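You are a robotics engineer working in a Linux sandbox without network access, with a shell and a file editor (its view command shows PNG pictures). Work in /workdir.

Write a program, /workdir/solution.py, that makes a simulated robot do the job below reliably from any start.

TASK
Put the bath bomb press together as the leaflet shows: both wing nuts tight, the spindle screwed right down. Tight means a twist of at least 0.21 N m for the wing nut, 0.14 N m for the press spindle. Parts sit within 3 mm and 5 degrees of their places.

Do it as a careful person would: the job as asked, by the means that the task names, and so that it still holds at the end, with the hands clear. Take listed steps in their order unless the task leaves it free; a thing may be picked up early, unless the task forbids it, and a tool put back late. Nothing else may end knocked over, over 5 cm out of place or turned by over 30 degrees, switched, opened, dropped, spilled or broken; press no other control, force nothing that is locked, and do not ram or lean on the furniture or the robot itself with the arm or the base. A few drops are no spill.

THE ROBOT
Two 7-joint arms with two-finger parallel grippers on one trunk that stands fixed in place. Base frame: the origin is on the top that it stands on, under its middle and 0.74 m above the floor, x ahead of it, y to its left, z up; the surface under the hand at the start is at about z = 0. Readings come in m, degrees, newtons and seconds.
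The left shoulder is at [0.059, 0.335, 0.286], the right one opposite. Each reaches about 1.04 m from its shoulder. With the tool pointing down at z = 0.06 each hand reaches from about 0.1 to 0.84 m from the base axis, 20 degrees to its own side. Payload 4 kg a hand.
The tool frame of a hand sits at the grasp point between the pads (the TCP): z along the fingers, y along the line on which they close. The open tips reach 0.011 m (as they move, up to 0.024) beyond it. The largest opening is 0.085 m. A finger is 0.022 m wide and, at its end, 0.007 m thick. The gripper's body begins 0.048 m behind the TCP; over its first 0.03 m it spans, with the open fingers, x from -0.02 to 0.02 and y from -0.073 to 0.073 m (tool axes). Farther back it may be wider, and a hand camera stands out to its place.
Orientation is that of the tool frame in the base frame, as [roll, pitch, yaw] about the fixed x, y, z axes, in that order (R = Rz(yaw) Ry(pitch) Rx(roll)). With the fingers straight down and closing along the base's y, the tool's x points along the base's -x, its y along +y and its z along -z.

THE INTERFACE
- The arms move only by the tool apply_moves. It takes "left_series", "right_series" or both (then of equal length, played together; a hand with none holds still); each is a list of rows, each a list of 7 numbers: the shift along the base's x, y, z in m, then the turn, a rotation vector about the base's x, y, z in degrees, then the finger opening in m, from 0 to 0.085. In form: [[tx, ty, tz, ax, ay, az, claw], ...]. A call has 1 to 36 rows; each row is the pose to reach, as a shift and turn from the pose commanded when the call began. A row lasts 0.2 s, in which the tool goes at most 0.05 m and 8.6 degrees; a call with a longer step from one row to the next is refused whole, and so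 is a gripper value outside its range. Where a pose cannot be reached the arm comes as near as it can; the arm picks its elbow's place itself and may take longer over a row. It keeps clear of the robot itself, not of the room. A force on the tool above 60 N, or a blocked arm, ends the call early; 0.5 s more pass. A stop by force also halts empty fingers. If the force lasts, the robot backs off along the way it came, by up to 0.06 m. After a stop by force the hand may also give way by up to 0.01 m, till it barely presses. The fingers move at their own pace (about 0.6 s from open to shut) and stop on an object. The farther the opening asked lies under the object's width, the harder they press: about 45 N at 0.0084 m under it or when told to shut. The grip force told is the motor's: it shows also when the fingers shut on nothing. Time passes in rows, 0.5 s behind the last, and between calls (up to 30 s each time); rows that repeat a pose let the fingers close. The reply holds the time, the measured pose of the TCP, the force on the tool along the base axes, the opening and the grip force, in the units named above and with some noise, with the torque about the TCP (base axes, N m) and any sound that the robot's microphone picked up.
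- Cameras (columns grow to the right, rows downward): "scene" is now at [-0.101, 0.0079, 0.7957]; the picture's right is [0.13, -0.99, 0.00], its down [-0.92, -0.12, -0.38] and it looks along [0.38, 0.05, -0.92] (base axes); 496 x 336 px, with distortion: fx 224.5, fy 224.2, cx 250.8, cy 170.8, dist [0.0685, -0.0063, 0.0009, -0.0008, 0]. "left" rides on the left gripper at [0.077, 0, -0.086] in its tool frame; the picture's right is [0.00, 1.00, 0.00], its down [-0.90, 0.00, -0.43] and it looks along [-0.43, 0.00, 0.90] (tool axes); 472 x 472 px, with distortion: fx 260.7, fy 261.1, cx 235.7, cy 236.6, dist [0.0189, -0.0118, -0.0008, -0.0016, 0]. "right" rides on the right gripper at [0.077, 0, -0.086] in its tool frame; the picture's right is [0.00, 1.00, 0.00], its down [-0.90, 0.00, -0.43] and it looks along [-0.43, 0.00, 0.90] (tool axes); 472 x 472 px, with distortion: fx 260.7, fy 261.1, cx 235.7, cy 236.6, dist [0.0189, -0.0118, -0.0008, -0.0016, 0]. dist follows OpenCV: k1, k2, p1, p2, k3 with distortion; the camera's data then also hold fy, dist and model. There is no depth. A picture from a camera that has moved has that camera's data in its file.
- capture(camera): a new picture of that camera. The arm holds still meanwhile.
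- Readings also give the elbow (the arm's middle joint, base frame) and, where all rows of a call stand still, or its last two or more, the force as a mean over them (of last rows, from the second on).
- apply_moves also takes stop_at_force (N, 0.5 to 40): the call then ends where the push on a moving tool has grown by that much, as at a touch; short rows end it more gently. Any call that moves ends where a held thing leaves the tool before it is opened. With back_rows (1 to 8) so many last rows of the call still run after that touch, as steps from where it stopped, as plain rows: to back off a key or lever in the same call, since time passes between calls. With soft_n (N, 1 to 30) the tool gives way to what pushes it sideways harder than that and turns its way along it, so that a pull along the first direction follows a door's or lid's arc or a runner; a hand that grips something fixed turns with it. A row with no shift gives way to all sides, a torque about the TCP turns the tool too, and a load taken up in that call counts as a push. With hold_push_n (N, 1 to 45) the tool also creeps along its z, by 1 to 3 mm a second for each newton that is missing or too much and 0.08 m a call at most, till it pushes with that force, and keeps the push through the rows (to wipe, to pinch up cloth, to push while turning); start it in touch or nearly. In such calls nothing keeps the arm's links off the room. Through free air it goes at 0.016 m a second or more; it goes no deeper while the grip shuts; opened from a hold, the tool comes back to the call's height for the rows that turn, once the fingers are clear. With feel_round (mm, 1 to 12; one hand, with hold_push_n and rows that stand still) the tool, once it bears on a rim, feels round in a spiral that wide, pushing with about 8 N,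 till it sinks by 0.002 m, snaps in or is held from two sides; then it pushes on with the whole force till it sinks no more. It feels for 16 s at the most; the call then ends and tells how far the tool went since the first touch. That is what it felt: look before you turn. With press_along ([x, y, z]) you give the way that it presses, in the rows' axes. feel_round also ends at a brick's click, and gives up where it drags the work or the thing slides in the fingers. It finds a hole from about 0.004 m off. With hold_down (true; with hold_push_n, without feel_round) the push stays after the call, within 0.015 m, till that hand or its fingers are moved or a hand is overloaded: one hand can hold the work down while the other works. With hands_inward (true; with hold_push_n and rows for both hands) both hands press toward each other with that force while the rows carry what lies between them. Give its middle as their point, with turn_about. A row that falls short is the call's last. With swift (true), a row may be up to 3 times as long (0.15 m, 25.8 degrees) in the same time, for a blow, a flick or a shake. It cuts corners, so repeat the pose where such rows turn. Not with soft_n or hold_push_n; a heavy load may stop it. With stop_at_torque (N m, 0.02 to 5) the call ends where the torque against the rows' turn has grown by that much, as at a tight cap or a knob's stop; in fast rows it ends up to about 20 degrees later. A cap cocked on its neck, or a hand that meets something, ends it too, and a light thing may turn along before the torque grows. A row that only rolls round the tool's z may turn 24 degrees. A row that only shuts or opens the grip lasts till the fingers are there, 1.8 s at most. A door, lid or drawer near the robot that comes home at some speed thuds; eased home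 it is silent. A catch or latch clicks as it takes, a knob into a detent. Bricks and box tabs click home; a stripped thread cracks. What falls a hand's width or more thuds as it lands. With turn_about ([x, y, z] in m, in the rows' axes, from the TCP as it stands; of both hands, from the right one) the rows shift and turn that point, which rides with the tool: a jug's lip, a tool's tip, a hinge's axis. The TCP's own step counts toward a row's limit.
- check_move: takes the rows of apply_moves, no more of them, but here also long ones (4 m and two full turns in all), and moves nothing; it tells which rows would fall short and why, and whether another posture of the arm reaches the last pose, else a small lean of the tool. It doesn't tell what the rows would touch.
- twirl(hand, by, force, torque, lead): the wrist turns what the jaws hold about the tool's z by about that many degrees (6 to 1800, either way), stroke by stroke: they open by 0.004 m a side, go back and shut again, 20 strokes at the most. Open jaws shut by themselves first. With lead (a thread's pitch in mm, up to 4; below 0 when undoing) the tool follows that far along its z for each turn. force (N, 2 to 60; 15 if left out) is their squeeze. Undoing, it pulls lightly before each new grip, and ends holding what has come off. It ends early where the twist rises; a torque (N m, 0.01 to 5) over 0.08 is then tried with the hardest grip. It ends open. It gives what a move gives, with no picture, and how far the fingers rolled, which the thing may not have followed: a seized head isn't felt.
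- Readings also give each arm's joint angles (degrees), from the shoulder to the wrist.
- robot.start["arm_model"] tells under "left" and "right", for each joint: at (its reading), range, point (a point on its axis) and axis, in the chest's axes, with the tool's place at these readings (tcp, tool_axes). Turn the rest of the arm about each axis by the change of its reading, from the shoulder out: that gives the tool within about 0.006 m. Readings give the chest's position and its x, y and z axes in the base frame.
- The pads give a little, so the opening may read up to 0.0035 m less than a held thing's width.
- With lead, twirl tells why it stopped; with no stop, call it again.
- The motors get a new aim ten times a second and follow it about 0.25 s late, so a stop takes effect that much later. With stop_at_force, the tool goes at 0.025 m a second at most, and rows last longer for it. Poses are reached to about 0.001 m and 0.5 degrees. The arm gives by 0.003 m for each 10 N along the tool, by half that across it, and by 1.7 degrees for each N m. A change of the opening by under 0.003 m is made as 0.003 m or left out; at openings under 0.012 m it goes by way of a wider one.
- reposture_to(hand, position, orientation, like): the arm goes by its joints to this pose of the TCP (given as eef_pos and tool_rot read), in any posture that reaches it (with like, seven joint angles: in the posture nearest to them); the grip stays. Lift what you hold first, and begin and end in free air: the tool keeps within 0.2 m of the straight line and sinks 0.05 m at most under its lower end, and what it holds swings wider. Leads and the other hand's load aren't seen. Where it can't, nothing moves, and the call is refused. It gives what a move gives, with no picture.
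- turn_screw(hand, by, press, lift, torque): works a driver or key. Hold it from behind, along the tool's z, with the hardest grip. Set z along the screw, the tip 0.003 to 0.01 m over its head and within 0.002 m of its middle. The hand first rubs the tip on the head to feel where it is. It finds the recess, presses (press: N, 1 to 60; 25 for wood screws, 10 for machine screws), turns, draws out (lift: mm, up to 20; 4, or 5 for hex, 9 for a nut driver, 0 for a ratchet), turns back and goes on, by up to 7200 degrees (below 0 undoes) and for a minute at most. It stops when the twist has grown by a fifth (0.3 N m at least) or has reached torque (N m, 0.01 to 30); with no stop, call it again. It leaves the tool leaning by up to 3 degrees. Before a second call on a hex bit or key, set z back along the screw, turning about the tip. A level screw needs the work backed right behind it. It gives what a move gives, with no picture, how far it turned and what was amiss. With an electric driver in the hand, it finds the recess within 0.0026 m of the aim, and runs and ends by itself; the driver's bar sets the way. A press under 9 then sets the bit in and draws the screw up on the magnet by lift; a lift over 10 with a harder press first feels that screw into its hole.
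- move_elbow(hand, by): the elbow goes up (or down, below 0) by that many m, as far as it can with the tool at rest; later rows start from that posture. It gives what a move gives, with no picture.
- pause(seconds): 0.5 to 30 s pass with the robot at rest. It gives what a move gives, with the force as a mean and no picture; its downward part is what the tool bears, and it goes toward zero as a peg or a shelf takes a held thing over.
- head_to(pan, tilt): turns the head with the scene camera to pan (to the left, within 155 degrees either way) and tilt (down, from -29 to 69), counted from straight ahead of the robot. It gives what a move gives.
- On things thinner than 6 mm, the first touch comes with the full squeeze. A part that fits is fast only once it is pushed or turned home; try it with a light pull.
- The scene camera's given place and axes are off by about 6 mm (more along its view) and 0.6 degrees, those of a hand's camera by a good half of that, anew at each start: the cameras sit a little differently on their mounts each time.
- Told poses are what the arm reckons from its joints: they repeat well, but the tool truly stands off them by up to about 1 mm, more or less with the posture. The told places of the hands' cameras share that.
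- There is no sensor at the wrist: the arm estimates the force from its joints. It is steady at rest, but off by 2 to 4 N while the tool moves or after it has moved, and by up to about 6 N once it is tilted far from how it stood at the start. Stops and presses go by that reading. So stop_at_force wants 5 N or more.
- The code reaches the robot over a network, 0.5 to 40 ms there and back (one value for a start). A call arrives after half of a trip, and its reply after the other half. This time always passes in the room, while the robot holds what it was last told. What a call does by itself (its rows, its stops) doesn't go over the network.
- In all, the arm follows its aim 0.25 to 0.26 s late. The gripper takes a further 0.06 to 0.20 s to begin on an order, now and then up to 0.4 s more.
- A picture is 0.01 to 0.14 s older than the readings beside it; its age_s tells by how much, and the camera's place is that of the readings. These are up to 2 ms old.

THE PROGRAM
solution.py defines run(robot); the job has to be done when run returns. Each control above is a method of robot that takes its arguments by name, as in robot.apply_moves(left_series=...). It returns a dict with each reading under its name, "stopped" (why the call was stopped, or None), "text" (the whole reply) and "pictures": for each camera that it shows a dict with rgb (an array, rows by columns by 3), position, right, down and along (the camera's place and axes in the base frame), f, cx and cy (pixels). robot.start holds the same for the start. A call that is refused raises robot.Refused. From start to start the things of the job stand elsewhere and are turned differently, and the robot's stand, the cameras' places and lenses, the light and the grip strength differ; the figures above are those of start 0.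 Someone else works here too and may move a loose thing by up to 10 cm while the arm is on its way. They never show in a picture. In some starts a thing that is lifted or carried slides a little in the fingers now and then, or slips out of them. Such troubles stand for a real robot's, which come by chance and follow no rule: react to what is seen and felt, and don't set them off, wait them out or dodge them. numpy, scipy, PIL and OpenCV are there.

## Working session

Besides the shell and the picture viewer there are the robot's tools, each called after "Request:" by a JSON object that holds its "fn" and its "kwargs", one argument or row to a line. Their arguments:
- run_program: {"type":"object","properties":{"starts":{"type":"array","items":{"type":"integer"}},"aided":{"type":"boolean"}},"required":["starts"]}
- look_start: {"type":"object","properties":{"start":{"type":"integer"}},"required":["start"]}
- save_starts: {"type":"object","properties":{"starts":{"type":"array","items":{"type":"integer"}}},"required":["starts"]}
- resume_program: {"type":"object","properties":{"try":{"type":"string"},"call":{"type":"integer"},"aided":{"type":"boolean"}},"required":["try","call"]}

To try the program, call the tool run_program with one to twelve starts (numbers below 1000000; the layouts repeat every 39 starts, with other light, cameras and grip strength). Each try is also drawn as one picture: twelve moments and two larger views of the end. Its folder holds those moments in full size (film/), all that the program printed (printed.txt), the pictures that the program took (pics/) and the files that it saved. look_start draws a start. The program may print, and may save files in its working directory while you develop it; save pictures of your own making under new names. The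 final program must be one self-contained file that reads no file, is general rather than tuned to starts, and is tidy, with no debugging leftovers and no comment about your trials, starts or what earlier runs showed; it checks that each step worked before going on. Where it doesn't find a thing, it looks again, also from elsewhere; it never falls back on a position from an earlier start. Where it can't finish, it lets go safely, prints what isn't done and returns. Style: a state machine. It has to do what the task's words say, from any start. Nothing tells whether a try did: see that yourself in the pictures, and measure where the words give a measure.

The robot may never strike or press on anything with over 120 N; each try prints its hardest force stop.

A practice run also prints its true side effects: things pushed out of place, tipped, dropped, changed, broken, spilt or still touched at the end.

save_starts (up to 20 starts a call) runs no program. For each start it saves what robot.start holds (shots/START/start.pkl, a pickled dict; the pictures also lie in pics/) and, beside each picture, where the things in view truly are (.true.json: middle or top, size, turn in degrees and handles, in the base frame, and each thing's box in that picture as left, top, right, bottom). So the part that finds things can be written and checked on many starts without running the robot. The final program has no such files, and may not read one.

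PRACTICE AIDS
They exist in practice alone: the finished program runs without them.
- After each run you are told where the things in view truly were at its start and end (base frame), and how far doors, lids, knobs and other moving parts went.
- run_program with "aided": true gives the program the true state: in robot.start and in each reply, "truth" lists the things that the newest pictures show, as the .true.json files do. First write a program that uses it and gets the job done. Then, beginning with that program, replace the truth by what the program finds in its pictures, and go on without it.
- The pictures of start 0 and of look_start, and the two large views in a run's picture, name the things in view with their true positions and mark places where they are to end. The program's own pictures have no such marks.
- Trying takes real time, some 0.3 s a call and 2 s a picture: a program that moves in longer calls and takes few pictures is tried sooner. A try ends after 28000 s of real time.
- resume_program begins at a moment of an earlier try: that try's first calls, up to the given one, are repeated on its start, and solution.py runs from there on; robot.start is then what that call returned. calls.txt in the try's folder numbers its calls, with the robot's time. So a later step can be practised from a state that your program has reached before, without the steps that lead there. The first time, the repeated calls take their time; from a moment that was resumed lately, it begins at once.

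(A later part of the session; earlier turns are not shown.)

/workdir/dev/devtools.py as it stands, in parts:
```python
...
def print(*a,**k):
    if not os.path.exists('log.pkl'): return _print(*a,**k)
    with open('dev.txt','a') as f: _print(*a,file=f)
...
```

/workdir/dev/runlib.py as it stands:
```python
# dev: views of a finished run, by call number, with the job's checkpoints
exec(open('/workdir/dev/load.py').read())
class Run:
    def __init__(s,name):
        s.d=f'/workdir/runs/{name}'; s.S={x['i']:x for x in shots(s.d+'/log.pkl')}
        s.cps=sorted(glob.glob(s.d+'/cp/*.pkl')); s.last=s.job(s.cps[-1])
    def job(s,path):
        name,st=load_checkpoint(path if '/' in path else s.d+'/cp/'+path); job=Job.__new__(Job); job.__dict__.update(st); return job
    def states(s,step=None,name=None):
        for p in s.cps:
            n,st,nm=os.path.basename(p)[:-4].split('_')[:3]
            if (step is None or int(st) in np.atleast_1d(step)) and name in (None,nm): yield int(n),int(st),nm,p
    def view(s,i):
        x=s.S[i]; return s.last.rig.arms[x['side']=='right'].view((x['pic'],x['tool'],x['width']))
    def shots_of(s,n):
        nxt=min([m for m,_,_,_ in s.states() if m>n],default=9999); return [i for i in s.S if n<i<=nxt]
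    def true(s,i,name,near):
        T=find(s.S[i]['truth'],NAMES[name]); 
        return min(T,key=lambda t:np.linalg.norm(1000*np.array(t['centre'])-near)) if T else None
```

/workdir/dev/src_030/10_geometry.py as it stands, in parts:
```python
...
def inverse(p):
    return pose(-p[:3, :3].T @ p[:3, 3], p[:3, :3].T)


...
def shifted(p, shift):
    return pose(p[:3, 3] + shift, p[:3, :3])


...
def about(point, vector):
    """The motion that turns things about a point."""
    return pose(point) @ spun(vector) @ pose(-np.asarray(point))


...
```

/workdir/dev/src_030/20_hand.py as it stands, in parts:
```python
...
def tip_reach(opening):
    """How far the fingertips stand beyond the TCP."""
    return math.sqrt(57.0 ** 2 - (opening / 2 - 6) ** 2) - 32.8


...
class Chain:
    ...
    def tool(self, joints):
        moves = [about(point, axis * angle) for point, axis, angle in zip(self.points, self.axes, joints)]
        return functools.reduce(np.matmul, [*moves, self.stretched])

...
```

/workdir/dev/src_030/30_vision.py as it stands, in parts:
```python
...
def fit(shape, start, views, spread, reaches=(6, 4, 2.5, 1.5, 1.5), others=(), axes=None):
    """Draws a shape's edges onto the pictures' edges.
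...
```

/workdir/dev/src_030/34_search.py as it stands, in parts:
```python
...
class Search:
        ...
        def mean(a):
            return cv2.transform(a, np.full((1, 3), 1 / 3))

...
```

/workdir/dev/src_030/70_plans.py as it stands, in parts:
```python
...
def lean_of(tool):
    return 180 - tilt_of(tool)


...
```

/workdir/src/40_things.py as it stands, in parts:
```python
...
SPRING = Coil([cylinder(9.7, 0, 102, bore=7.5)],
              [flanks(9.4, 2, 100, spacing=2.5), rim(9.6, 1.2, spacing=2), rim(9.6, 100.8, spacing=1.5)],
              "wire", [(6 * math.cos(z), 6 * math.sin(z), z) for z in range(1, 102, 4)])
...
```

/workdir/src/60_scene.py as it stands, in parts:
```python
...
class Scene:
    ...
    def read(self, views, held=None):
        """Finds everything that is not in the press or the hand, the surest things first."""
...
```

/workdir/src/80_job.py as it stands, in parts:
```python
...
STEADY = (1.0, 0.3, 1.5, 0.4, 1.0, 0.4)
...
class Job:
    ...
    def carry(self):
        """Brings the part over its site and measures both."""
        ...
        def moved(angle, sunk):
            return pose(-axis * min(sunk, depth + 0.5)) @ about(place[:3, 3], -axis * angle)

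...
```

```bash
cd /workdir && python3 dev/ev.py 031_ | cut -c1-330; python3 dev/offs.py 031_
```

```text
== 031_start100 [746 t=1322 cpu=115] 11 finish spindle states [10, 15, 10, 10, 9, 9, 9, 9, 16, 16, 15, 2]
   146:2ins felt; 246:5ins felt; 246:5ins felt; 350:8han; 493:9han; 661:10ins felt; 661:10ins felt
   8scr:17 22/-0.1/T0.27 10/-0.2/T0.34 7/-0.2/T0.54 | 9scr:16 180/-0.0/T-0.07 52/-0.1/T0.26 16/-0.2/T0.45 | 10scr:16 157/-0.4/T0.1 23/-0.5/T0.26 1/-0.5/T0.83
== 031_start82 [722 t=1237 cpu=98] 11 finish spindle states [10, 9, 10, 10, 9, 9, 9, 9, 16, 23, 15, 2]
   117:2ins felt; 315:8han; 458:9han; 481:9han; 619:10car block0.12
   8scr:18 48/-0.1/T0.24 9/-0.2/T0.34 7/-0.2/T0.37 | 9scr:17 180/-0.0/T0.05 68/-0.2/T0.35 9/-0.2/T0.52 | 10scr:14 167/-0.4/T0.23 5/-0.5/T0.24 8/-0.5/T0.3
== 031_start84 [749 t=1325 cpu=115] 11 finish spindle states [10, 9, 10, 10, 9, 9, 9, 9, 16, 23, 21, 2]
   118:2ins felt; 221:5ins felt; 317:8han; 456:9han; 484:9han; 601:DETOUR
   8scr:17 49/-0.1/T0.27 13/-0.2/T0.35 15/-0.2/T0.52 | 9scr:18 35/-0.1/T0.26 7/-0.1/T0.34 8/-0.1/T0.43 | 10scr:14 180/0.4/T0.01 180/-0.5/T0.23 1/-0.5/T0.85
== 031_start85 [841 t=1475 cpu=174] 11 finish spindle states [17, 10, 10, 10, 9, 9, 13, 9, 16, 16, 21, 2]
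   49:0car SLIP; 49:0car!the right arm did not arrive; 54:0sur; 127:1loc seen0.29; 320:6mak; 329:6sur; 447:8han; 583:9han; 744:10ins felt; 772:10ins felt; 772:10ins felt
   8scr:16 56/-0.2/T0.23 6/-0.2/T0.34 7/-0.2/T0.41 | 9scr:15 49/-0.1/T0.24 8/-0.2/T0.2 17/-0.2/T0.5 | 10scr:12 180/1.2/T0.05 180/0.4/T0.03 180/-0.5/T0.83
== 031_start86 [696 t=1187 cpu=97] 11 finish spindle states [10, 15, 10, 10, 9, 9, 9, 9, 9, 16, 21, 2]
   145:2ins felt; 247:5ins felt; 434:9han; 546:DETOUR; 595:10ins felt; 625:10ins felt
   8scr:15 44/-0.1/T0.23 9/-0.1/T0.27 8/-0.2/T0.56 | 9scr:14 180/-0.0/T0.04 54/-0.1/T0.25 9/-0.2/T0.43 | 10scr:13 180/0.4/T0.02 180/-0.5/T0.29 1/-0.5/T1.1
== 031_start87 [735 t=1317 cpu=107] 11 finish spindle states [10, 15, 10, 10, 9, 9, 9, 9, 16, 16, 15, 2]
   148:2ins felt; 221:4ins felt; 255:5ins felt; 356:8han; 495:9han
   8scr:17 46/-0.1/T0.16 19/-0.2/T0.36 6/-0.2/T0.44 | 9scr:16 10/-0.1/T0.26 16/-0.2/T0.27 10/-0.2/T0.6 | 10scr:13 180/0.4/T0.02 179/-0.5/T0.24 1/-0.5/T0.88
== 031_start89 [809 t=1424 cpu=188] 11 finish spindle states [17, 17, 10, 10, 9, 9, 9, 9, 15, 16, 15, 2]
   50:0car SLIP; 50:0car!the left arm did not arrive; 54:0sur; 139:1car SLIP; 139:1car!the right arm did not arrive; 144:1sur; 251:DETOUR; 309:4ins felt; 309:4ins felt; 540:DETOUR; 568:9han; 694:10car block0.00; 707:DETOUR
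   8scr:16 51/-0.1/T0.21 11/-0.2/T0.41 14/-0.2/T0.58 | 9scr:14 180/-0.0/T0.01 59/-0.2/T0.31 14/-0.2/T0.45 | 10scr:15 90/-0.4/T0.16 16/-0.5/T0.18 3/-0.5/T0.7
== 031_start90 [795 t=1461 cpu=178] 11 finish spindle states [10, 9, 10, 10, 9, 9, 9, 9, 30, 19, 16, 2]
   326:8han; 364:DETOUR; 364:8car held0.31; 364:8car held0.30; 364:8car!the wing nut does not lie in the fingers as it shoul; 372:8car held0.28; 372:8car!the wing nut does not lie in the fingers as it shoul; 375:8car held0.29; 375:8car!the wing nut does not lie in the fingers as it shoul; 378:DETOUR; 378:8car held0.25; 387:8sur;
   8scr:15 58/-0.2/T0.22 7/-0.2/T0.41 7/-0.2/T0.38 | 9scr:14 180/-0.0/T0.09 66/-0.2/T0.33 10/-0.2/T0.42 | 10scr:13 180/0.4/T0.01 180/-0.5/T0.24 1/-0.5/T0.8
== 031_start92 [728 t=1267 cpu=115] 11 finish spindle states [10, 9, 10, 10, 9, 9, 9, 9, 19, 16, 21, 2]
   333:8han; 467:9han
   8scr:16 7/-0.2/T0.26 16/-0.2/T0.35 6/-0.2/T0.48 | 9scr:16 7/-0.1/T0.15 7/-0.1/T0.27 11/-0.2/T0.53 | 10scr:15 29/0.2/T0.01 150/-0.5/T0.23 1/-0.5/T1.16
== 031_start93 [684 t=1226 cpu=104] 11 finish spindle states [10, 9, 10, 10, 9, 9, 9, 9, 9, 16, 21, 2]
   121:2ins felt; 222:5ins felt; 422:9han; 570:10car block0.01
   8scr:19 124/-0.0/T0.03 62/-0.2/T0.39 14/-0.2/T0.57 | 9scr:15 175/-0.0/T0.07 53/-0.1/T0.31 23/-0.2/T0.55 | 10scr:16 160/0.4/T0.01 179/-0.5/T0.26 0/-0.5/T0.81
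== 031_start96 [949 t=1656 cpu=225] 11 finish spindle states [10, 9, 10, 10, 9, 31, 9, 9, 31, 16, 15, 2]
   226:5ins felt; 226:5ins!the spring did not go home; 232:DETOUR; 232:5car!the left arm did not arrive; 249:5ins felt; 249:5ins!the spring did not go home; 260:5sur; 442:8han; 443:8car SLIP; 443:8car!the right arm did not arrive; 447:8sur; 502:8han; 502:8han SLIP; 502:8han!the right arm did not arrive; 508:8sur; 559:8han; 559:8
   8scr:14 180/-0.0/T-0.08 57/-0.2/T0.37 6/-0.2/T0.3 | 9scr:15 43/-0.1/T0.09 14/-0.2/T0.27 10/-0.2/T0.4 | 10scr:12 180/1.2/T-0.08 180/0.4/T0.01 180/-0.5/T0.97
== 031_start97 [763 t=1338 cpu=132] 11 finish spindle states [10, 9, 10, 10, 9, 9, 13, 9, 16, 16, 21, 2]
   249:6mak; 258:6sur; 380:8han; 509:9han; 633:10car held0.26; 656:10car block0.00; 662:10ins felt
   8scr:15 55/-0.1/T0.24 8/-0.2/T0.32 10/-0.2/T0.55 | 9scr:14 180/-0.0/T-0.05 59/-0.2/T0.28 8/-0.2/T0.5 | 10scr:14 180/0.4/T0.11 179/-0.5/T0.33 1/-0.5/T0.77
riser ring after step rms 1.00 max 1.4; final rms 0.91 max 1.4
lower die after step rms 0.71 max 1.0; final rms 0.82 max 1.4
sleeve after step rms 0.76 max 1.0; final rms 1.04 max 2.0
upper die after step rms 1.12 max 2.0; final rms 1.15 max 2.2
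measure err rms per axis [[0.48, 0.46], [0.45, 0.52], [0.48, 0.45], [0.41, 0.42]]
```

```bash
cd /workdir && python3 dev/ev.py 031_start96 | cut -c1-900; python3 dev/ev.py 031_start90 | cut -c1-900; grep -h -A3 "block" runs/031_start*/dev.txt | grep -E "block|inserted" | cut -c1-150 | head -40
```

```text
== 031_start96 [949 t=1656 cpu=225] 11 finish spindle states [10, 9, 10, 10, 9, 31, 9, 9, 31, 16, 15, 2]
   226:5ins felt; 226:5ins!the spring did not go home; 232:DETOUR; 232:5car!the left arm did not arrive; 249:5ins felt; 249:5ins!the spring did not go home; 260:5sur; 442:8han; 443:8car SLIP; 443:8car!the right arm did not arrive; 447:8sur; 502:8han; 502:8han SLIP; 502:8han!the right arm did not arrive; 508:8sur; 559:8han; 559:8han SLIP; 559:8han!the left arm did not arrive; 564:8sur; 714:9han; 881:10ins felt
   8scr:14 180/-0.0/T-0.08 57/-0.2/T0.37 6/-0.2/T0.3 | 9scr:15 43/-0.1/T0.09 14/-0.2/T0.27 10/-0.2/T0.4 | 10scr:12 180/1.2/T-0.08 180/0.4/T0.01 180/-0.5/T0.97
== 031_start90 [795 t=1461 cpu=178] 11 finish spindle states [10, 9, 10, 10, 9, 9, 9, 9, 30, 19, 16, 2]
   326:8han; 364:DETOUR; 364:8car held0.31; 364:8car held0.30; 364:8car!the wing nut does not lie in the fingers as it shoul; 372:8car held0.28; 372:8car!the wing nut does not lie in the fingers as it shoul; 375:8car held0.29; 375:8car!the wing nut does not lie in the fingers as it shoul; 378:DETOUR; 378:8car held0.25; 387:8sur; 531:9nud; 559:9han; 595:DETOUR; 700:10ins felt
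   8scr:15 58/-0.2/T0.22 7/-0.2/T0.41 7/-0.2/T0.38 | 9scr:14 180/-0.0/T0.09 66/-0.2/T0.33 10/-0.2/T0.42 | 10scr:13 180/0.4/T0.01 180/-0.5/T0.24 1/-0.5/T0.8
    block 0.62 moved [ 0.18 -0.51 -0.44] turned [0.01 0.01 0.19]
    inserted -0.35 [0.14 0.32] [ 1.7 -4.2  7.1]
    block 0.12 moved [-0.04  0.05  0.  ] turned [-0. -0.  0.]
    inserted -1.83 [0.23 0.33] [ 0.1 -0.4  1.1]
    block 0.77 moved [0.14 0.4  0.05] turned [-0.   -0.    0.05]
    inserted -1.99 [-0.1  -0.09] [1.  1.2 0.2]
    block 0.75 moved [ 0.09 -0.08 -0.53] turned [ 0.01 -0.01  0.16]
    inserted 32.93 [-0.31  0.09] [ 0.2 -0.5 -0.1]
    block 0.88 moved [ 0.13 -0.3  -0.94] turned [ 0.03 -0.02  0.04]
    inserted 33.18 [ 0.31 -1.05] [0.3 1.8 0.5]
    block 0.71 moved [-0.56 -0.03 -0.81] turned [-0.02  0.   -0.22]
    inserted -1.74 [-0.5  -0.53] [-1.2 -1.   1.2]
    block 0.00 moved [0. 0. 0.] turned [0. 0. 0.]
    inserted -2.53 [-0.24 -0.11] [ 0.  -1.  -1.1]
    block 0.71 moved [-0.37 -0.93 -1.52] turned [ 0.04  0.01 -0.26]
    inserted 31.41 [ 0.2  -0.07] [ 1.7  1.5 -2.5]
    block 0.71 moved [ 0.35 -0.66  0.01] turned [ 0.    0.   -0.27]
    inserted -1.83 [-0.35  0.26] [ 1.  1. -1.]
    block 0.01 moved [-0.25 -0.11  0.  ] turned [ 0.   -0.   -0.09]
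    inserted -2.52 [-0.11  0.02] [-0.9 -0.6  0.4]
    block 0.57 moved [ 0.12 -1.76 -0.01] turned [ 0.    0.   -0.37]
    inserted -2.17 [0.13 0.09] [ 1.1 -0.9  1.1]
    block 0.00 moved [0. 0. 0.] turned [0. 0. 0.]
    inserted 29.27 [-0.19 -0.76] [ 3.7  1.5 -3. ]
```

```bash
cd /workdir && cat dev/show.py; python3 dev/show.py 031_start96 215 262 | cut -c1-200
```

```text
import sys,re,glob
# show.py RUN [from_step to_step] [-v] : compact dev log
A=[a for a in sys.argv[1:] if a[0]!='-']; run=A[0]; lo=int(A[1]) if len(A)>1 else 0; hi=int(A[2]) if len(A)>2 else 99; V='-v' in sys.argv
for d in sorted(glob.glob(f'/workdir/runs/{run}*')):
    if '_start' in run and not d.endswith(run): continue
    print('==',d.split('/')[-1]); step=0; o=''
    for l in open(d+'/dev.txt'):
        m=re.match(r'\[(\d+) t=(\d+) cpu=(\d+)\] (\d+) (\w+) ?(.*)',l)
        if m:
            step=int(m[4])
            if lo<=step<=hi and m[5]!='choose':
                o+=(f'\n{step} {m[5][:3].upper()} {m[6]} [{m[1]} t{m[2]}]' if m[5] in('locate','survey') else f' |{m[5][:4]}{m[1]}')
        elif lo<=step<=hi and not l.startswith("    [('"):
            l=re.sub(r'\s+',' ',l.strip()).replace('[ ','[').replace(' ]',']')
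            l=l.replace('; the commanded pose is now the measured one','').replace('the torque grew by the amount asked','TQ').replace('stopped in ','')
            l=re.sub(r' \((left|right) hand\)','',l)
            if l.startswith('stroke') and not V: w=l.split(); o+=f' {float(w[1]):.0f}@{float(w[2]):.1f}'+(f'F{max(abs(float(x.strip("[]"))) for x in w[4:]):.0f}' if max(abs(float(x.strip("[]"))) for x in w[4:])>6 else ''); continue
            if l.startswith('twist'): t=float(l.split()[1]); o+=f'({t:.2f})' if abs(t)>.09 else ''; continue
            if l.endswith('TQ'): o+=' TQ'; continue
            l=re.sub(r'(-?\d+\.\d)\d+',r'\1',l) if not l.startswith(('seen','held','base','guide')) else l[:10]+re.sub(r'(-?\d+\.\d)\d+',r'\1',l[10:])
            if not V:
                if l.startswith('at '): continue
                if l.startswith(('base','guide','block','held')):
                    n=[abs(float(x)) for x in re.findall(r'-?\d+\.\d*',l[10:])]
                    if max(n)<2.5: l=l[:10].strip()
                if l.startswith('gripped'): l=' '.join(l.split()[:3])
                l=re.sub(r' turned \[.*?\]','',l) if not l.startswith('held') else l; l=re.sub(r'moved \[.*?\] \| ','',l)
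            o+=' '+l.replace('moved ','').replace('vs truth ','e').replace('tilt ','t')[:150]
    print(o)
== 031_start96
```

```bash
cd /workdir && python3 dev/show.py 031_start96 5 5 | cut -c1-1800;  python3 dev/show.py 031_start96 8 8 | cut -c1-900; python3 dev/show.py 031_start90 8 8 | cut -c1-1500
```

```text
== 031_start96

5 LOC spring [206 t302] seen 0.62 e[-0.6 0.3 -0.] t0.0/0 plan left cost 8.9 w 20 lean 8 yaw -4 to base True |appr212 seen 0.87 e[-1.1 0.2 0.0] t0.0/0 |gras215 gripped 19.5 33.8 |carr220 held 0.65 e[-1.2 -0.6 4.3] t0.4/1 held 0.62 e[-3.7 2.7 11.3] t6.5/1 base 0.62 |inse226 inserted 97.0 [2.4 -1.7] [0.1 -0.7 1.1] felt [-6.5 3.8 27.2] SETBACK the spring did not go home |reco232 |carr232 held 0.59 e[-8.8 -14.1 -38.4] t14.5/5 CHECK 236 (row 10: joint 4 at its end ; short by 0.0 m and 0.0 degrees; no clear posture reaches the last pose from CHECK 237 (row 13: joint 4 at its end ; short by 0.0 m and 0.0 degrees; no clear posture reaches the last pose from CHECK 238 (row 17: joint 4 at its end ; short by 0.0 m and 0.0 degrees; no clear posture reaches the last pose from CHECK 239 (row 10: joint 4 at its end ; short by 0.0 m and 0.0 degrees; no clear posture reaches the last pose from CHECK 240 (row 13: joint 4 at its end ; short by 0.0 m and 0.0 degrees; no clear posture reaches the last pose from DETOUR CHECK 243 (row 4: joint 4 at its end ; short by 0.0 m and 0.0 degrees; no clear posture reaches the last pose from h SETBACK the left arm did not arrive |reco243 |carr243 held 0.50 e[-6.6 -2.8 -41.5] t0.1/10 held 0.52 e[0.4 -6.3 -41.5] t0.1/10 base 0.77 |inse249 inserted 44.4 [0.6 4.6] [1.9 -1.6 -0.6] stop 252 row 2: it sank and bears again, or is held from two sides felt [1.9 11.9 -9.6] SETBACK the spring did not go home |reco253 |carr253 held 0.58 e[-1.9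 -7.4 -41.9] t0.0/10 |inse256 inserted -4.4 [0.2 0.3] [2.1 1.4 1.8] |rele258
5 SUR spring [260 t394]
5 LOC spring [300 t434] seen 0.49 e[2.5 -1.9 -0.6] t90.0/90 plan left cost 35.5 w 20 lean 0 yaw -113 to table False |appr307 seen 0.47 e[0.6 -1.1 -0.6] t90.0/90 |gras312 gripped 18.9 33.1 |carr317 held 0.56 e[-0.7 0.0 1.1] t89.6/90 |inse321 inserted 1.3 [0.1 -0.1] [-1.3 0.3 2.8] |rele323
5 LOC spring [325 t524] seen 0.49 e[1.2 -0.5 -0.4] t90.0/90 plan left cost 29.0 w 20 lean 37 yaw -52 to base True |appr332 seen 0.39 e[1.7 0.6 -0.4] t90.0/90 |gras336 gripped 18.9 34.6 |carr341 held 0.44 held 0.54 base 0.73 |inse347 inserted 0.3 [-0.7 -0.6] [-1.7 0.2 -0.1] |rele354 |veri356 base 0.71 seen 0.83 e[0.2 0.4 0.7] t0.0/180 |adva362
== 031_start96

8 LOC wing nut [428 t670] seen 0.62 e[-0.1 0.0 0.7] t71.5/73 plan right cost 11.4 w 9 lean 23 yaw 157 to table False |appr434 seen 0.68 e[-0.5 0.2 0.7] t71.5/73 |gras437 gripped 9.3 40.9 |hand442 held 0.64 e[0.4 -0.2 0.8] t71.6/73 |carr443 stop 445 row 6: the held thing left the tool SETBACK the right arm did not arrive |reco445
8 SUR wing nut [447 t689]
8 LOC wing nut [487 t732] seen 0.55 e[0.3 0.0 0.2] t90.0/90 plan right cost 3.5 w 9 lean 20 yaw -30 to table False |appr494 seen 0.71 e[1.1 -0.2 0.2] t90.0/90 |gras497 gripped 8.7 40.7 |hand502 held 0.46 e[1.8 -0.4 0.5] t90.2/89 stop 505 row 7: the held thing left the tool SETBACK the right arm did not arrive |reco506
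8 SUR wing nut [508 t773]
8 LOC wing nut [542 t808] seen 0.48 e[0.4 -0.2 0.9] t90.0/90 plan left cost 7.5 w 9 lean 17 yaw -107 to table False |appr549 seen 0.61 e[0.1 -0.4 0.9] t90.0/90 |gras554 gripped 9.3 40.9 |hand559 held 0.63 e[-0.2 -0.2 0.8] t90.4/90 stop 562 row 5: the held thing left the tool SETBACK the left arm did not arrive |reco562
8 SUR wing nut [564 t860]
8 LOC wing nut [604 t901] seen 0.62 e[0.1 0.3 -0.0] t0.0/0 plan right cost 5.3 w 14 lean 0 yaw -81 to base True |appr610 seen 0.64 e[0.3 -0.0 -0.0] t0.0/0 |gras615 gripped 13.9 34.0 |carr620 held 0.50 held 0.51 base 0.79 |inse627 inserted 0.5 [0.1 -0.4] [1.3 -0.7 7.4] |scre633 180@5.5F7 180@5.0(0.11) 180@4.5 180@4.0 180@3.5(0.13) 180@3.0 180@2.5(0.11) 179@2.0 180@1.5 180@1.0 180@0.5 180@-0.0 TQ 57@-0.2(0.37) TQ 6@-0.2(0.30) |veri692 base 0.67 seen 0.41 e[0.5 -0.2 -0.8] t0.2/0 |adva699
== 031_start90

8 LOC wing nut [309 t430] seen 0.50 e[0.5 0.6 -0.0] t90.0/88 plan right cost 4.4 w 9 lean 18 yaw 131 to table False |appr318 seen 0.57 e[0.1 0.8 -0.0] t90.0/88 |gras321 gripped 8.8 43.7 |hand326 held 0.41 e[0.5 0.9 -8.4] t90.2/89 held 0.74 e[1.7 -0.2 0.1] t39.5/39 taken 3.6 [0. 0.3 -0.1] [-2.4 0.4 2.3] |carr337 held 0.56 |inse343 inserted -0.6 [0.7 -0.2] [-2.3 1.8 2.5] |rele345
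8 LOC wing nut [347 t489] seen 0.58 e[1.4 0.1 -0.0] t0.0/0 plan right cost 7.2 w 14 lean 0 yaw 180 to base True |appr355 seen 0.68 e[0.8 0.5 -0.0] t0.0/0 |gras359 gripped 14.0 41.3 |carr364 DETOUR held 0.31 held 0.30 SETBACK the wing nut does not lie in the fingers as it should |reco372 |carr372 held 0.28 SETBACK the wing nut does not lie in the fingers as it should |reco375 |carr375 held 0.29 SETBACK the wing nut does not lie in the fingers as it should |reco378 |carr378 DETOUR held 0.25 e[0.4 1.6 -1.5] t6.4/1 |inse383 inserted -2.2 [0.8 0.1] [0.2 1.3 -0.2] |rele385
8 SUR wing nut [387 t583]
8 LOC wing nut [427 t626] seen 0.62 e[1.0 0.7 -0.0] t0.0/0 plan right cost 6.0 w 14 lean 0 yaw -113 to base True |appr434 seen 0.69 e[0.5 1.0 -0.0] t0.0/0 |gras438 gripped 14.0 39.7 |carr443 held 0.55 held 0.42 base 0.68 |inse452 inserted -0.0 [0.0 -0.1] [2.2 0.4 5.4] |scre454 180@5.5 179@5.0 180@4.5 180@4.0 181@3.5 180@3.0 180@2.5 180@2.0 180@1.5 180@1.0 181@0.5 180@-0.0 TQ 58@-0.2(0.22) TQ 7@-0.2(0.41) TQ 7@-0.2(0.38) |veri515 base 0.80 seen 0.52 e[-0.6 1.4 -1.0] t0.4/0 |adva522
```

```bash
cd /workdir && cat > /tmp/q.py <<'E'
import glob,re
rows=[]
for f in sorted(glob.glob('/workdir/runs/02[5-9]*/dev.txt')+glob.glob('/workdir/runs/03*/dev.txt')):
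    step=None
    for l in open(f):
        m=re.match(r'\[(\d+) t=(\d+) cpu=(\d+)\] (\d+) (\w+) ?(.*)',l)
        if m: step=int(m[4]); n=m[1]; continue
        if step in(4,5) and l.strip().startswith('held'):
            rows.append((f.split('/')[-2],n,l.strip()))
print(len(rows)); print(rows[0])
for r,n,l in rows:
    m=re.search(r'vs truth \[(.*?)\] tilt ([\d.]+)/(\d+)',l)
    if not m: continue
    e=list(map(float,m[1].split())); t,T=float(m[2]),float(m[3]); T=min(T,abs(180-T)); t=min(t,abs(180-t))
    if abs(t-T)>2.2 or max(map(abs,e[:2]))>2.5 or abs(e[2])>6 or (1.5<T<20): print(r,n,l[:10],e,t,T)
E
python3 /tmp/q.py | cut -c1-200
```

```text
241
('025_start10', '257', 'held 0.69 moved [ 0.1   0.12 -0.72] turned [-0.02 -0.06 -0.  ] | vs truth [-1.47  0.41  1.11] tilt 0.3/0')
025_start10 257 held 0.64  [-0.16, 3.11, -13.01] 2.9 0.0
025_start2 281 held 0.66  [-1.28, 0.85, -8.69] 3.3 0.0
025_start2 281 held 0.72  [-0.08, 0.61, -8.04] 0.1 3.0
025_start4 210 held 0.73  [0.2, -3.32, -8.69] 3.5 1.0
026_start19 281 held 0.72  [1.26, 2.4, -12.0] 3.6 1.0
026_start22 330 held 0.60  [-9.48, -0.44, -1.13] 14.9 1.0
026_start22 330 held 0.65  [0.35, -0.96, -4.63] 15.9 15.0
027_start48 317 held 0.84  [0.41, 0.78, -1.93] 4.2 2.0
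027_start48 317 held 0.80  [-0.46, -0.57, -3.21] 0.2 2.0
028_start59 188 held 0.72  [1.5, 1.89, -8.56] 0.5 0.0
028_start63 234 held 0.75  [0.06, 0.32, -10.89] 6.2 2.0
028_start63 234 held 0.81  [0.52, -0.17, -11.55] 0.6 4.0
028_start64 231 held 0.77  [-0.18, -0.73, -1.54] 2.8 2.0
028_start66 199 held 0.70  [-7.73, -0.43, 1.55] 15.5 1.0
028_start66 209 held 0.75  [-0.15, -0.31, -7.87] 14.9 15.0
028_start68 287 held 0.69  [-0.8, -2.08, -6.3] 0.6 0.0
028_start68 287 held 0.62  [-1.76, -0.36, -6.56] 0.4 1.0
028_start69 251 held 0.77  [-1.85, -2.44, -12.56] 2.9 0.0
028_start69 251 held 0.75  [-0.39, 0.55, -2.48] 2.3 3.0
028_start69 287 held 0.72  [1.91, 1.88, -8.07] 0.9 0.0
030_start39 185 held 0.59  [-0.67, 2.8, -8.26] 0.2 0.0
030_start40 249 held 0.60  [-1.8, -0.53, -6.29] 0.4 1.0
030_start42 496 held 0.59  [-0.27, 3.32, -6.52] 9.8 4.0
030_start42 496 held 0.57  [-2.5, 0.68, -7.63] 0.3 6.0
030_start42 567 held 0.43  [-3.9, 1.81, -2.06] 9.9 4.0
030_start42 567 held 0.42  [-0.96, 3.04, -1.06] 0.4 5.0
030_start75 211 held 0.75  [0.98, -2.17, 0.73] 0.2 3.0
030_start75 211 held 0.63  [-0.62, -1.87, 0.23] 0.3 3.0
031_start100 240 held 0.57  [-3.33, 2.58, -11.62] 5.5 0.0
031_start84 182 held 0.71  [-0.51, 1.93, -8.22] 0.4 1.0
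031_start89 303 held 0.72  [3.89, -1.02, 0.13] 7.0 1.0
031_start93 184 held 0.67  [-0.71, -1.49, -6.66] 0.4 1.0
031_start93 216 held 0.67  [1.24, 3.23, -2.79] 0.4 0.0
031_start96 186 held 0.71  [-0.34, -0.58, 10.63] 0.2 1.0
031_start96 186 held 0.80  [0.35, 0.56, 10.45] 0.4 1.0
031_start96 220 held 0.62  [-3.73, 2.78, 11.36] 6.5 1.0
031_start96 232 held 0.59  [-8.82, -14.16, -38.49] 14.5 5.0
031_start96 243 held 0.50  [-6.63, -2.8, -41.52] 0.1 10.0
031_start96 243 held 0.52  [0.47, -6.31, -41.53] 0.1 10.0
031_start96 253 held 0.58  [-1.98, -7.42, -41.98] 0.0 10.0
```

```bash
cd /workdir && cat > /tmp/q.py <<'E'
exec(open('/workdir/dev/runlib.py').read())
out=[]
for pat in sys.argv[2:]:
  for d in sorted(glob.glob(f'/workdir/runs/{pat}*')):
    R=Run(d.split('/')[-1])
    for n,st,nm,p in R.states([4,5],'carry'):
        job=R.job(p)
        if job.misses: continue
        for i in R.shots_of(n)[:2]:
            x=R.S[i]; tool=x['tool']; v=[R.view(i).moved(inverse(tool))]
            t=R.true(i,'spring',carry(tool@job.gripped,SPRING.middle))
            if t is None: continue
            tr=carry(inverse(tool),1000*np.array(t['centre']))
            if np.linalg.norm(tr-carry(job.gripped,SPRING.middle))>25: continue
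            down, pads = -tool[2, :3] * [1, 0, 1], Z * (tip_reach(x['width']) - 8)
            F=[]
            for slide, swing in itertools.product((0, 3, 6, 9, 12, -3), (0, 3, -3, 6, -6, 10, -10, 15, -15, 21, -21)):
                f=fit(SPRING,shifted(about(pads, Y * swing) @ job.gripped, down * slide),v,STEADY,(3,2,1.5,1.5))
                F.append((slide,swing,f.support,f.count,*(carry(f.pose,SPRING.middle)-tr)))
            out.append((d.split('/')[-1],i,lean_of(tool),carry(job.gripped,SPRING.middle)-tr,np.array(F)))
pickle.dump(out,open(sys.argv[1],'wb'))
E
(timeout 560 python3 /tmp/q.py /tmp/s1.pkl 031_ 028_start5 > /tmp/a.txt 2>&1 & timeout 560 python3 /tmp/q.py /tmp/s2.pkl 030_ 028_start6 > /tmp/b.txt 2>&1; wait); cat /tmp/a.txt /tmp/b.txt | tail -5
cat > /tmp/q2.py <<'E'
import pickle,numpy as np
D=pickle.load(open('/tmp/s1.pkl','rb'))+pickle.load(open('/tmp/s2.pkl','rb')); print(len(D))
g=np.array([d[3] for d in D]); print('as gripped: x rms %.2f max %.1f  z rms %.2f max %.1f'%(np.sqrt((g[:,0]**2).mean()),abs(g[:,0]).max(),np.sqrt((g[:,2]**2).mean()),abs(g[:,2]).max()))
print('big',[(d[0],d[1],round(d[2]),d[3].round(1).tolist()) for d in D if abs(d[3]).max()>3])
for ks,kw,pw in((1,1,.5),(1,2,.5),(1,3,.5),(2,3,.5),(3,3,.5),(1,1,.25),(1,1,0),(1,2,0),(2,3,0.25),(99,99,0)):
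    E=[]
    for d in D:
        F=d[4]; doubt=ks*(0.07+0.1*(F[:,0]<0))+kw*(0.15*(F[:,1]!=0)+abs(F[:,1])/100); doubt[0]=0
        E.append(F[np.argmax(F[:,2]*F[:,3]**pw/(1+doubt)),4:])
    E=np.array(E); print(ks,kw,pw,'x rms %.2f max %.1f n>2.5 %d | z rms %.2f max %.1f'%(np.sqrt((E[:,0]**2).mean()),abs(E[:,0]).max(),(abs(E[:,0])>2.5).sum(),np.sqrt((E[:,2]**2).mean()),abs(E[:,2]).max()))
E
python3 /tmp/q2.py
```

```text
139
as gripped: x rms 1.31 max 4.0  z rms 3.46 max 22.6
big [('031_start96', 189, 0, [-1.2, -0.1, -22.5]), ('031_start96', 192, 1, [-0.5, -0.4, -22.6]), ('031_start96', 223, 7, [-3.5, -0.5, -17.1]), ('031_start96', 226, 8, [-4.0, -0.1, -17.5]), ('030_start42', 570, 60, [3.5, 0.1, 0.3]), ('030_start75', 214, 0, [-3.3, -0.1, -0.3])]
1 1 0.5 x rms 1.55 max 7.7 n>2.5 12 | z rms 3.57 max 12.6
1 2 0.5 x rms 1.41 max 7.7 n>2.5 9 | z rms 2.96 max 11.3
1 3 0.5 x rms 1.23 max 3.3 n>2.5 8 | z rms 2.72 max 11.2
2 3 0.5 x rms 1.25 max 4.2 n>2.5 9 | z rms 2.89 max 23.3
3 3 0.5 x rms 1.26 max 4.2 n>2.5 9 | z rms 3.26 max 23.3
1 1 0.25 x rms 1.50 max 7.7 n>2.5 11 | z rms 3.18 max 12.1
1 1 0 x rms 1.49 max 7.7 n>2.5 9 | z rms 3.06 max 16.8
1 2 0 x rms 1.40 max 7.7 n>2.5 9 | z rms 2.89 max 16.8
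2 3 0.25 x rms 1.24 max 4.2 n>2.5 9 | z rms 2.77 max 23.3
99 99 0 x rms 1.31 max 4.2 n>2.5 11 | z rms 3.48 max 23.3
```

```bash
cd /workdir && sed -i 's/for slide, swing in itertools.product((0, 3, 6, 9, 12, -3), (0, 3, -3, 6, -6, 10, -10, 15, -15, 21, -21)):/for slide, swing in [(s,0) for s in (15,18,21,24)]:/' /tmp/q.py && (timeout 560 python3 /tmp/q.py /tmp/s3.pkl 031_ 028_start5 > /tmp/a.txt 2>&1 & timeout 560 python3 /tmp/q.py /tmp/s4.pkl 030_ 028_start6 > /tmp/b.txt 2>&1; wait); cat /tmp/a.txt /tmp/b.txt | tail -5
cat > /tmp/q2.py <<'E'
import pickle,numpy as np
L=lambda f: pickle.load(open(f'/tmp/{f}.pkl','rb'))
D=[(*a[:4],np.r_[a[4],b[4]]) for a,b in zip(L('s1')+L('s2'),L('s3')+L('s4'))]
for ks,kw,kl,pw in((1,1,0,.5),(1,3,0,.5),(1,3,.005,.5),(1,3,.01,.5),(1,3,0,0),(1,3,.005,0),(1,5,.005,0.25)):
    E=[]
    for d in D:
        F=d[4]; doubt=ks*(0.07+0.1*(F[:,0]<0))+kw*(0.15*(F[:,1]!=0)+abs(F[:,1])/100)+kl*abs(F[:,0]); doubt[0]=0
        E.append(F[np.argmax(F[:,2]*F[:,3]**pw/(1+doubt)),4:])
    E=np.array(E); print(ks,kw,kl,pw,'x rms %.2f max %.1f n>2.5 %d | z rms %.2f max %.1f n>8 %d'%(np.sqrt((E[:,0]**2).mean()),abs(E[:,0]).max(),(abs(E[:,0])>2.5).sum(),np.sqrt((E[:,2]**2).mean()),abs(E[:,2]).max(),(abs(E[:,2])>8).sum()))
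for d in D:
    if d[0]=='031_start96' and d[1] in(192,226):
        F=d[4]; F=F[F[:,1]==0]; print(d[1],[(int(f[0]),round(f[2],2),int(f[3])) for f in F])
E
python3 /tmp/q2.py | sed 's/np.float64//g'
```

```text
1 1 0 0.5 x rms 1.47 max 7.7 n>2.5 11 | z rms 4.23 max 24.4 n>8 10
1 3 0 0.5 x rms 2.34 max 18.6 n>2.5 9 | z rms 4.47 max 24.4 n>8 8
1 3 0.005 0.5 x rms 1.70 max 14.4 n>2.5 7 | z rms 2.64 max 20.1 n>8 2
1 3 0.01 0.5 x rms 1.18 max 3.3 n>2.5 6 | z rms 2.33 max 23.3 n>8 1
1 3 0 0 x rms 1.70 max 14.4 n>2.5 7 | z rms 2.60 max 20.1 n>8 2
1 3 0.005 0 x rms 1.18 max 3.3 n>2.5 6 | z rms 2.32 max 23.3 n>8 1
1 5 0.005 0.25 x rms 1.98 max 18.6 n>2.5 7 | z rms 2.13 max 15.5 n>8 2
192 [(0, (0.75), 75), (3, (0.76), 77), (6, (0.8), 80), (9, (0.77), 82), (12, (0.8), 84), (-3, (0.73), 73), (15, (0.83), 88), (18, (0.84), 89), (21, (0.86), 92), (24, (0.87), 93)]
226 [(0, (0.42), 79), (3, (0.46), 80), (6, (0.45), 85), (9, (0.45), 87), (12, (0.48), 88), (-3, (0.38), 77), (15, (0.5), 92), (18, (0.52), 94), (21, (0.52), 97), (24, (0.53), 99)]
```

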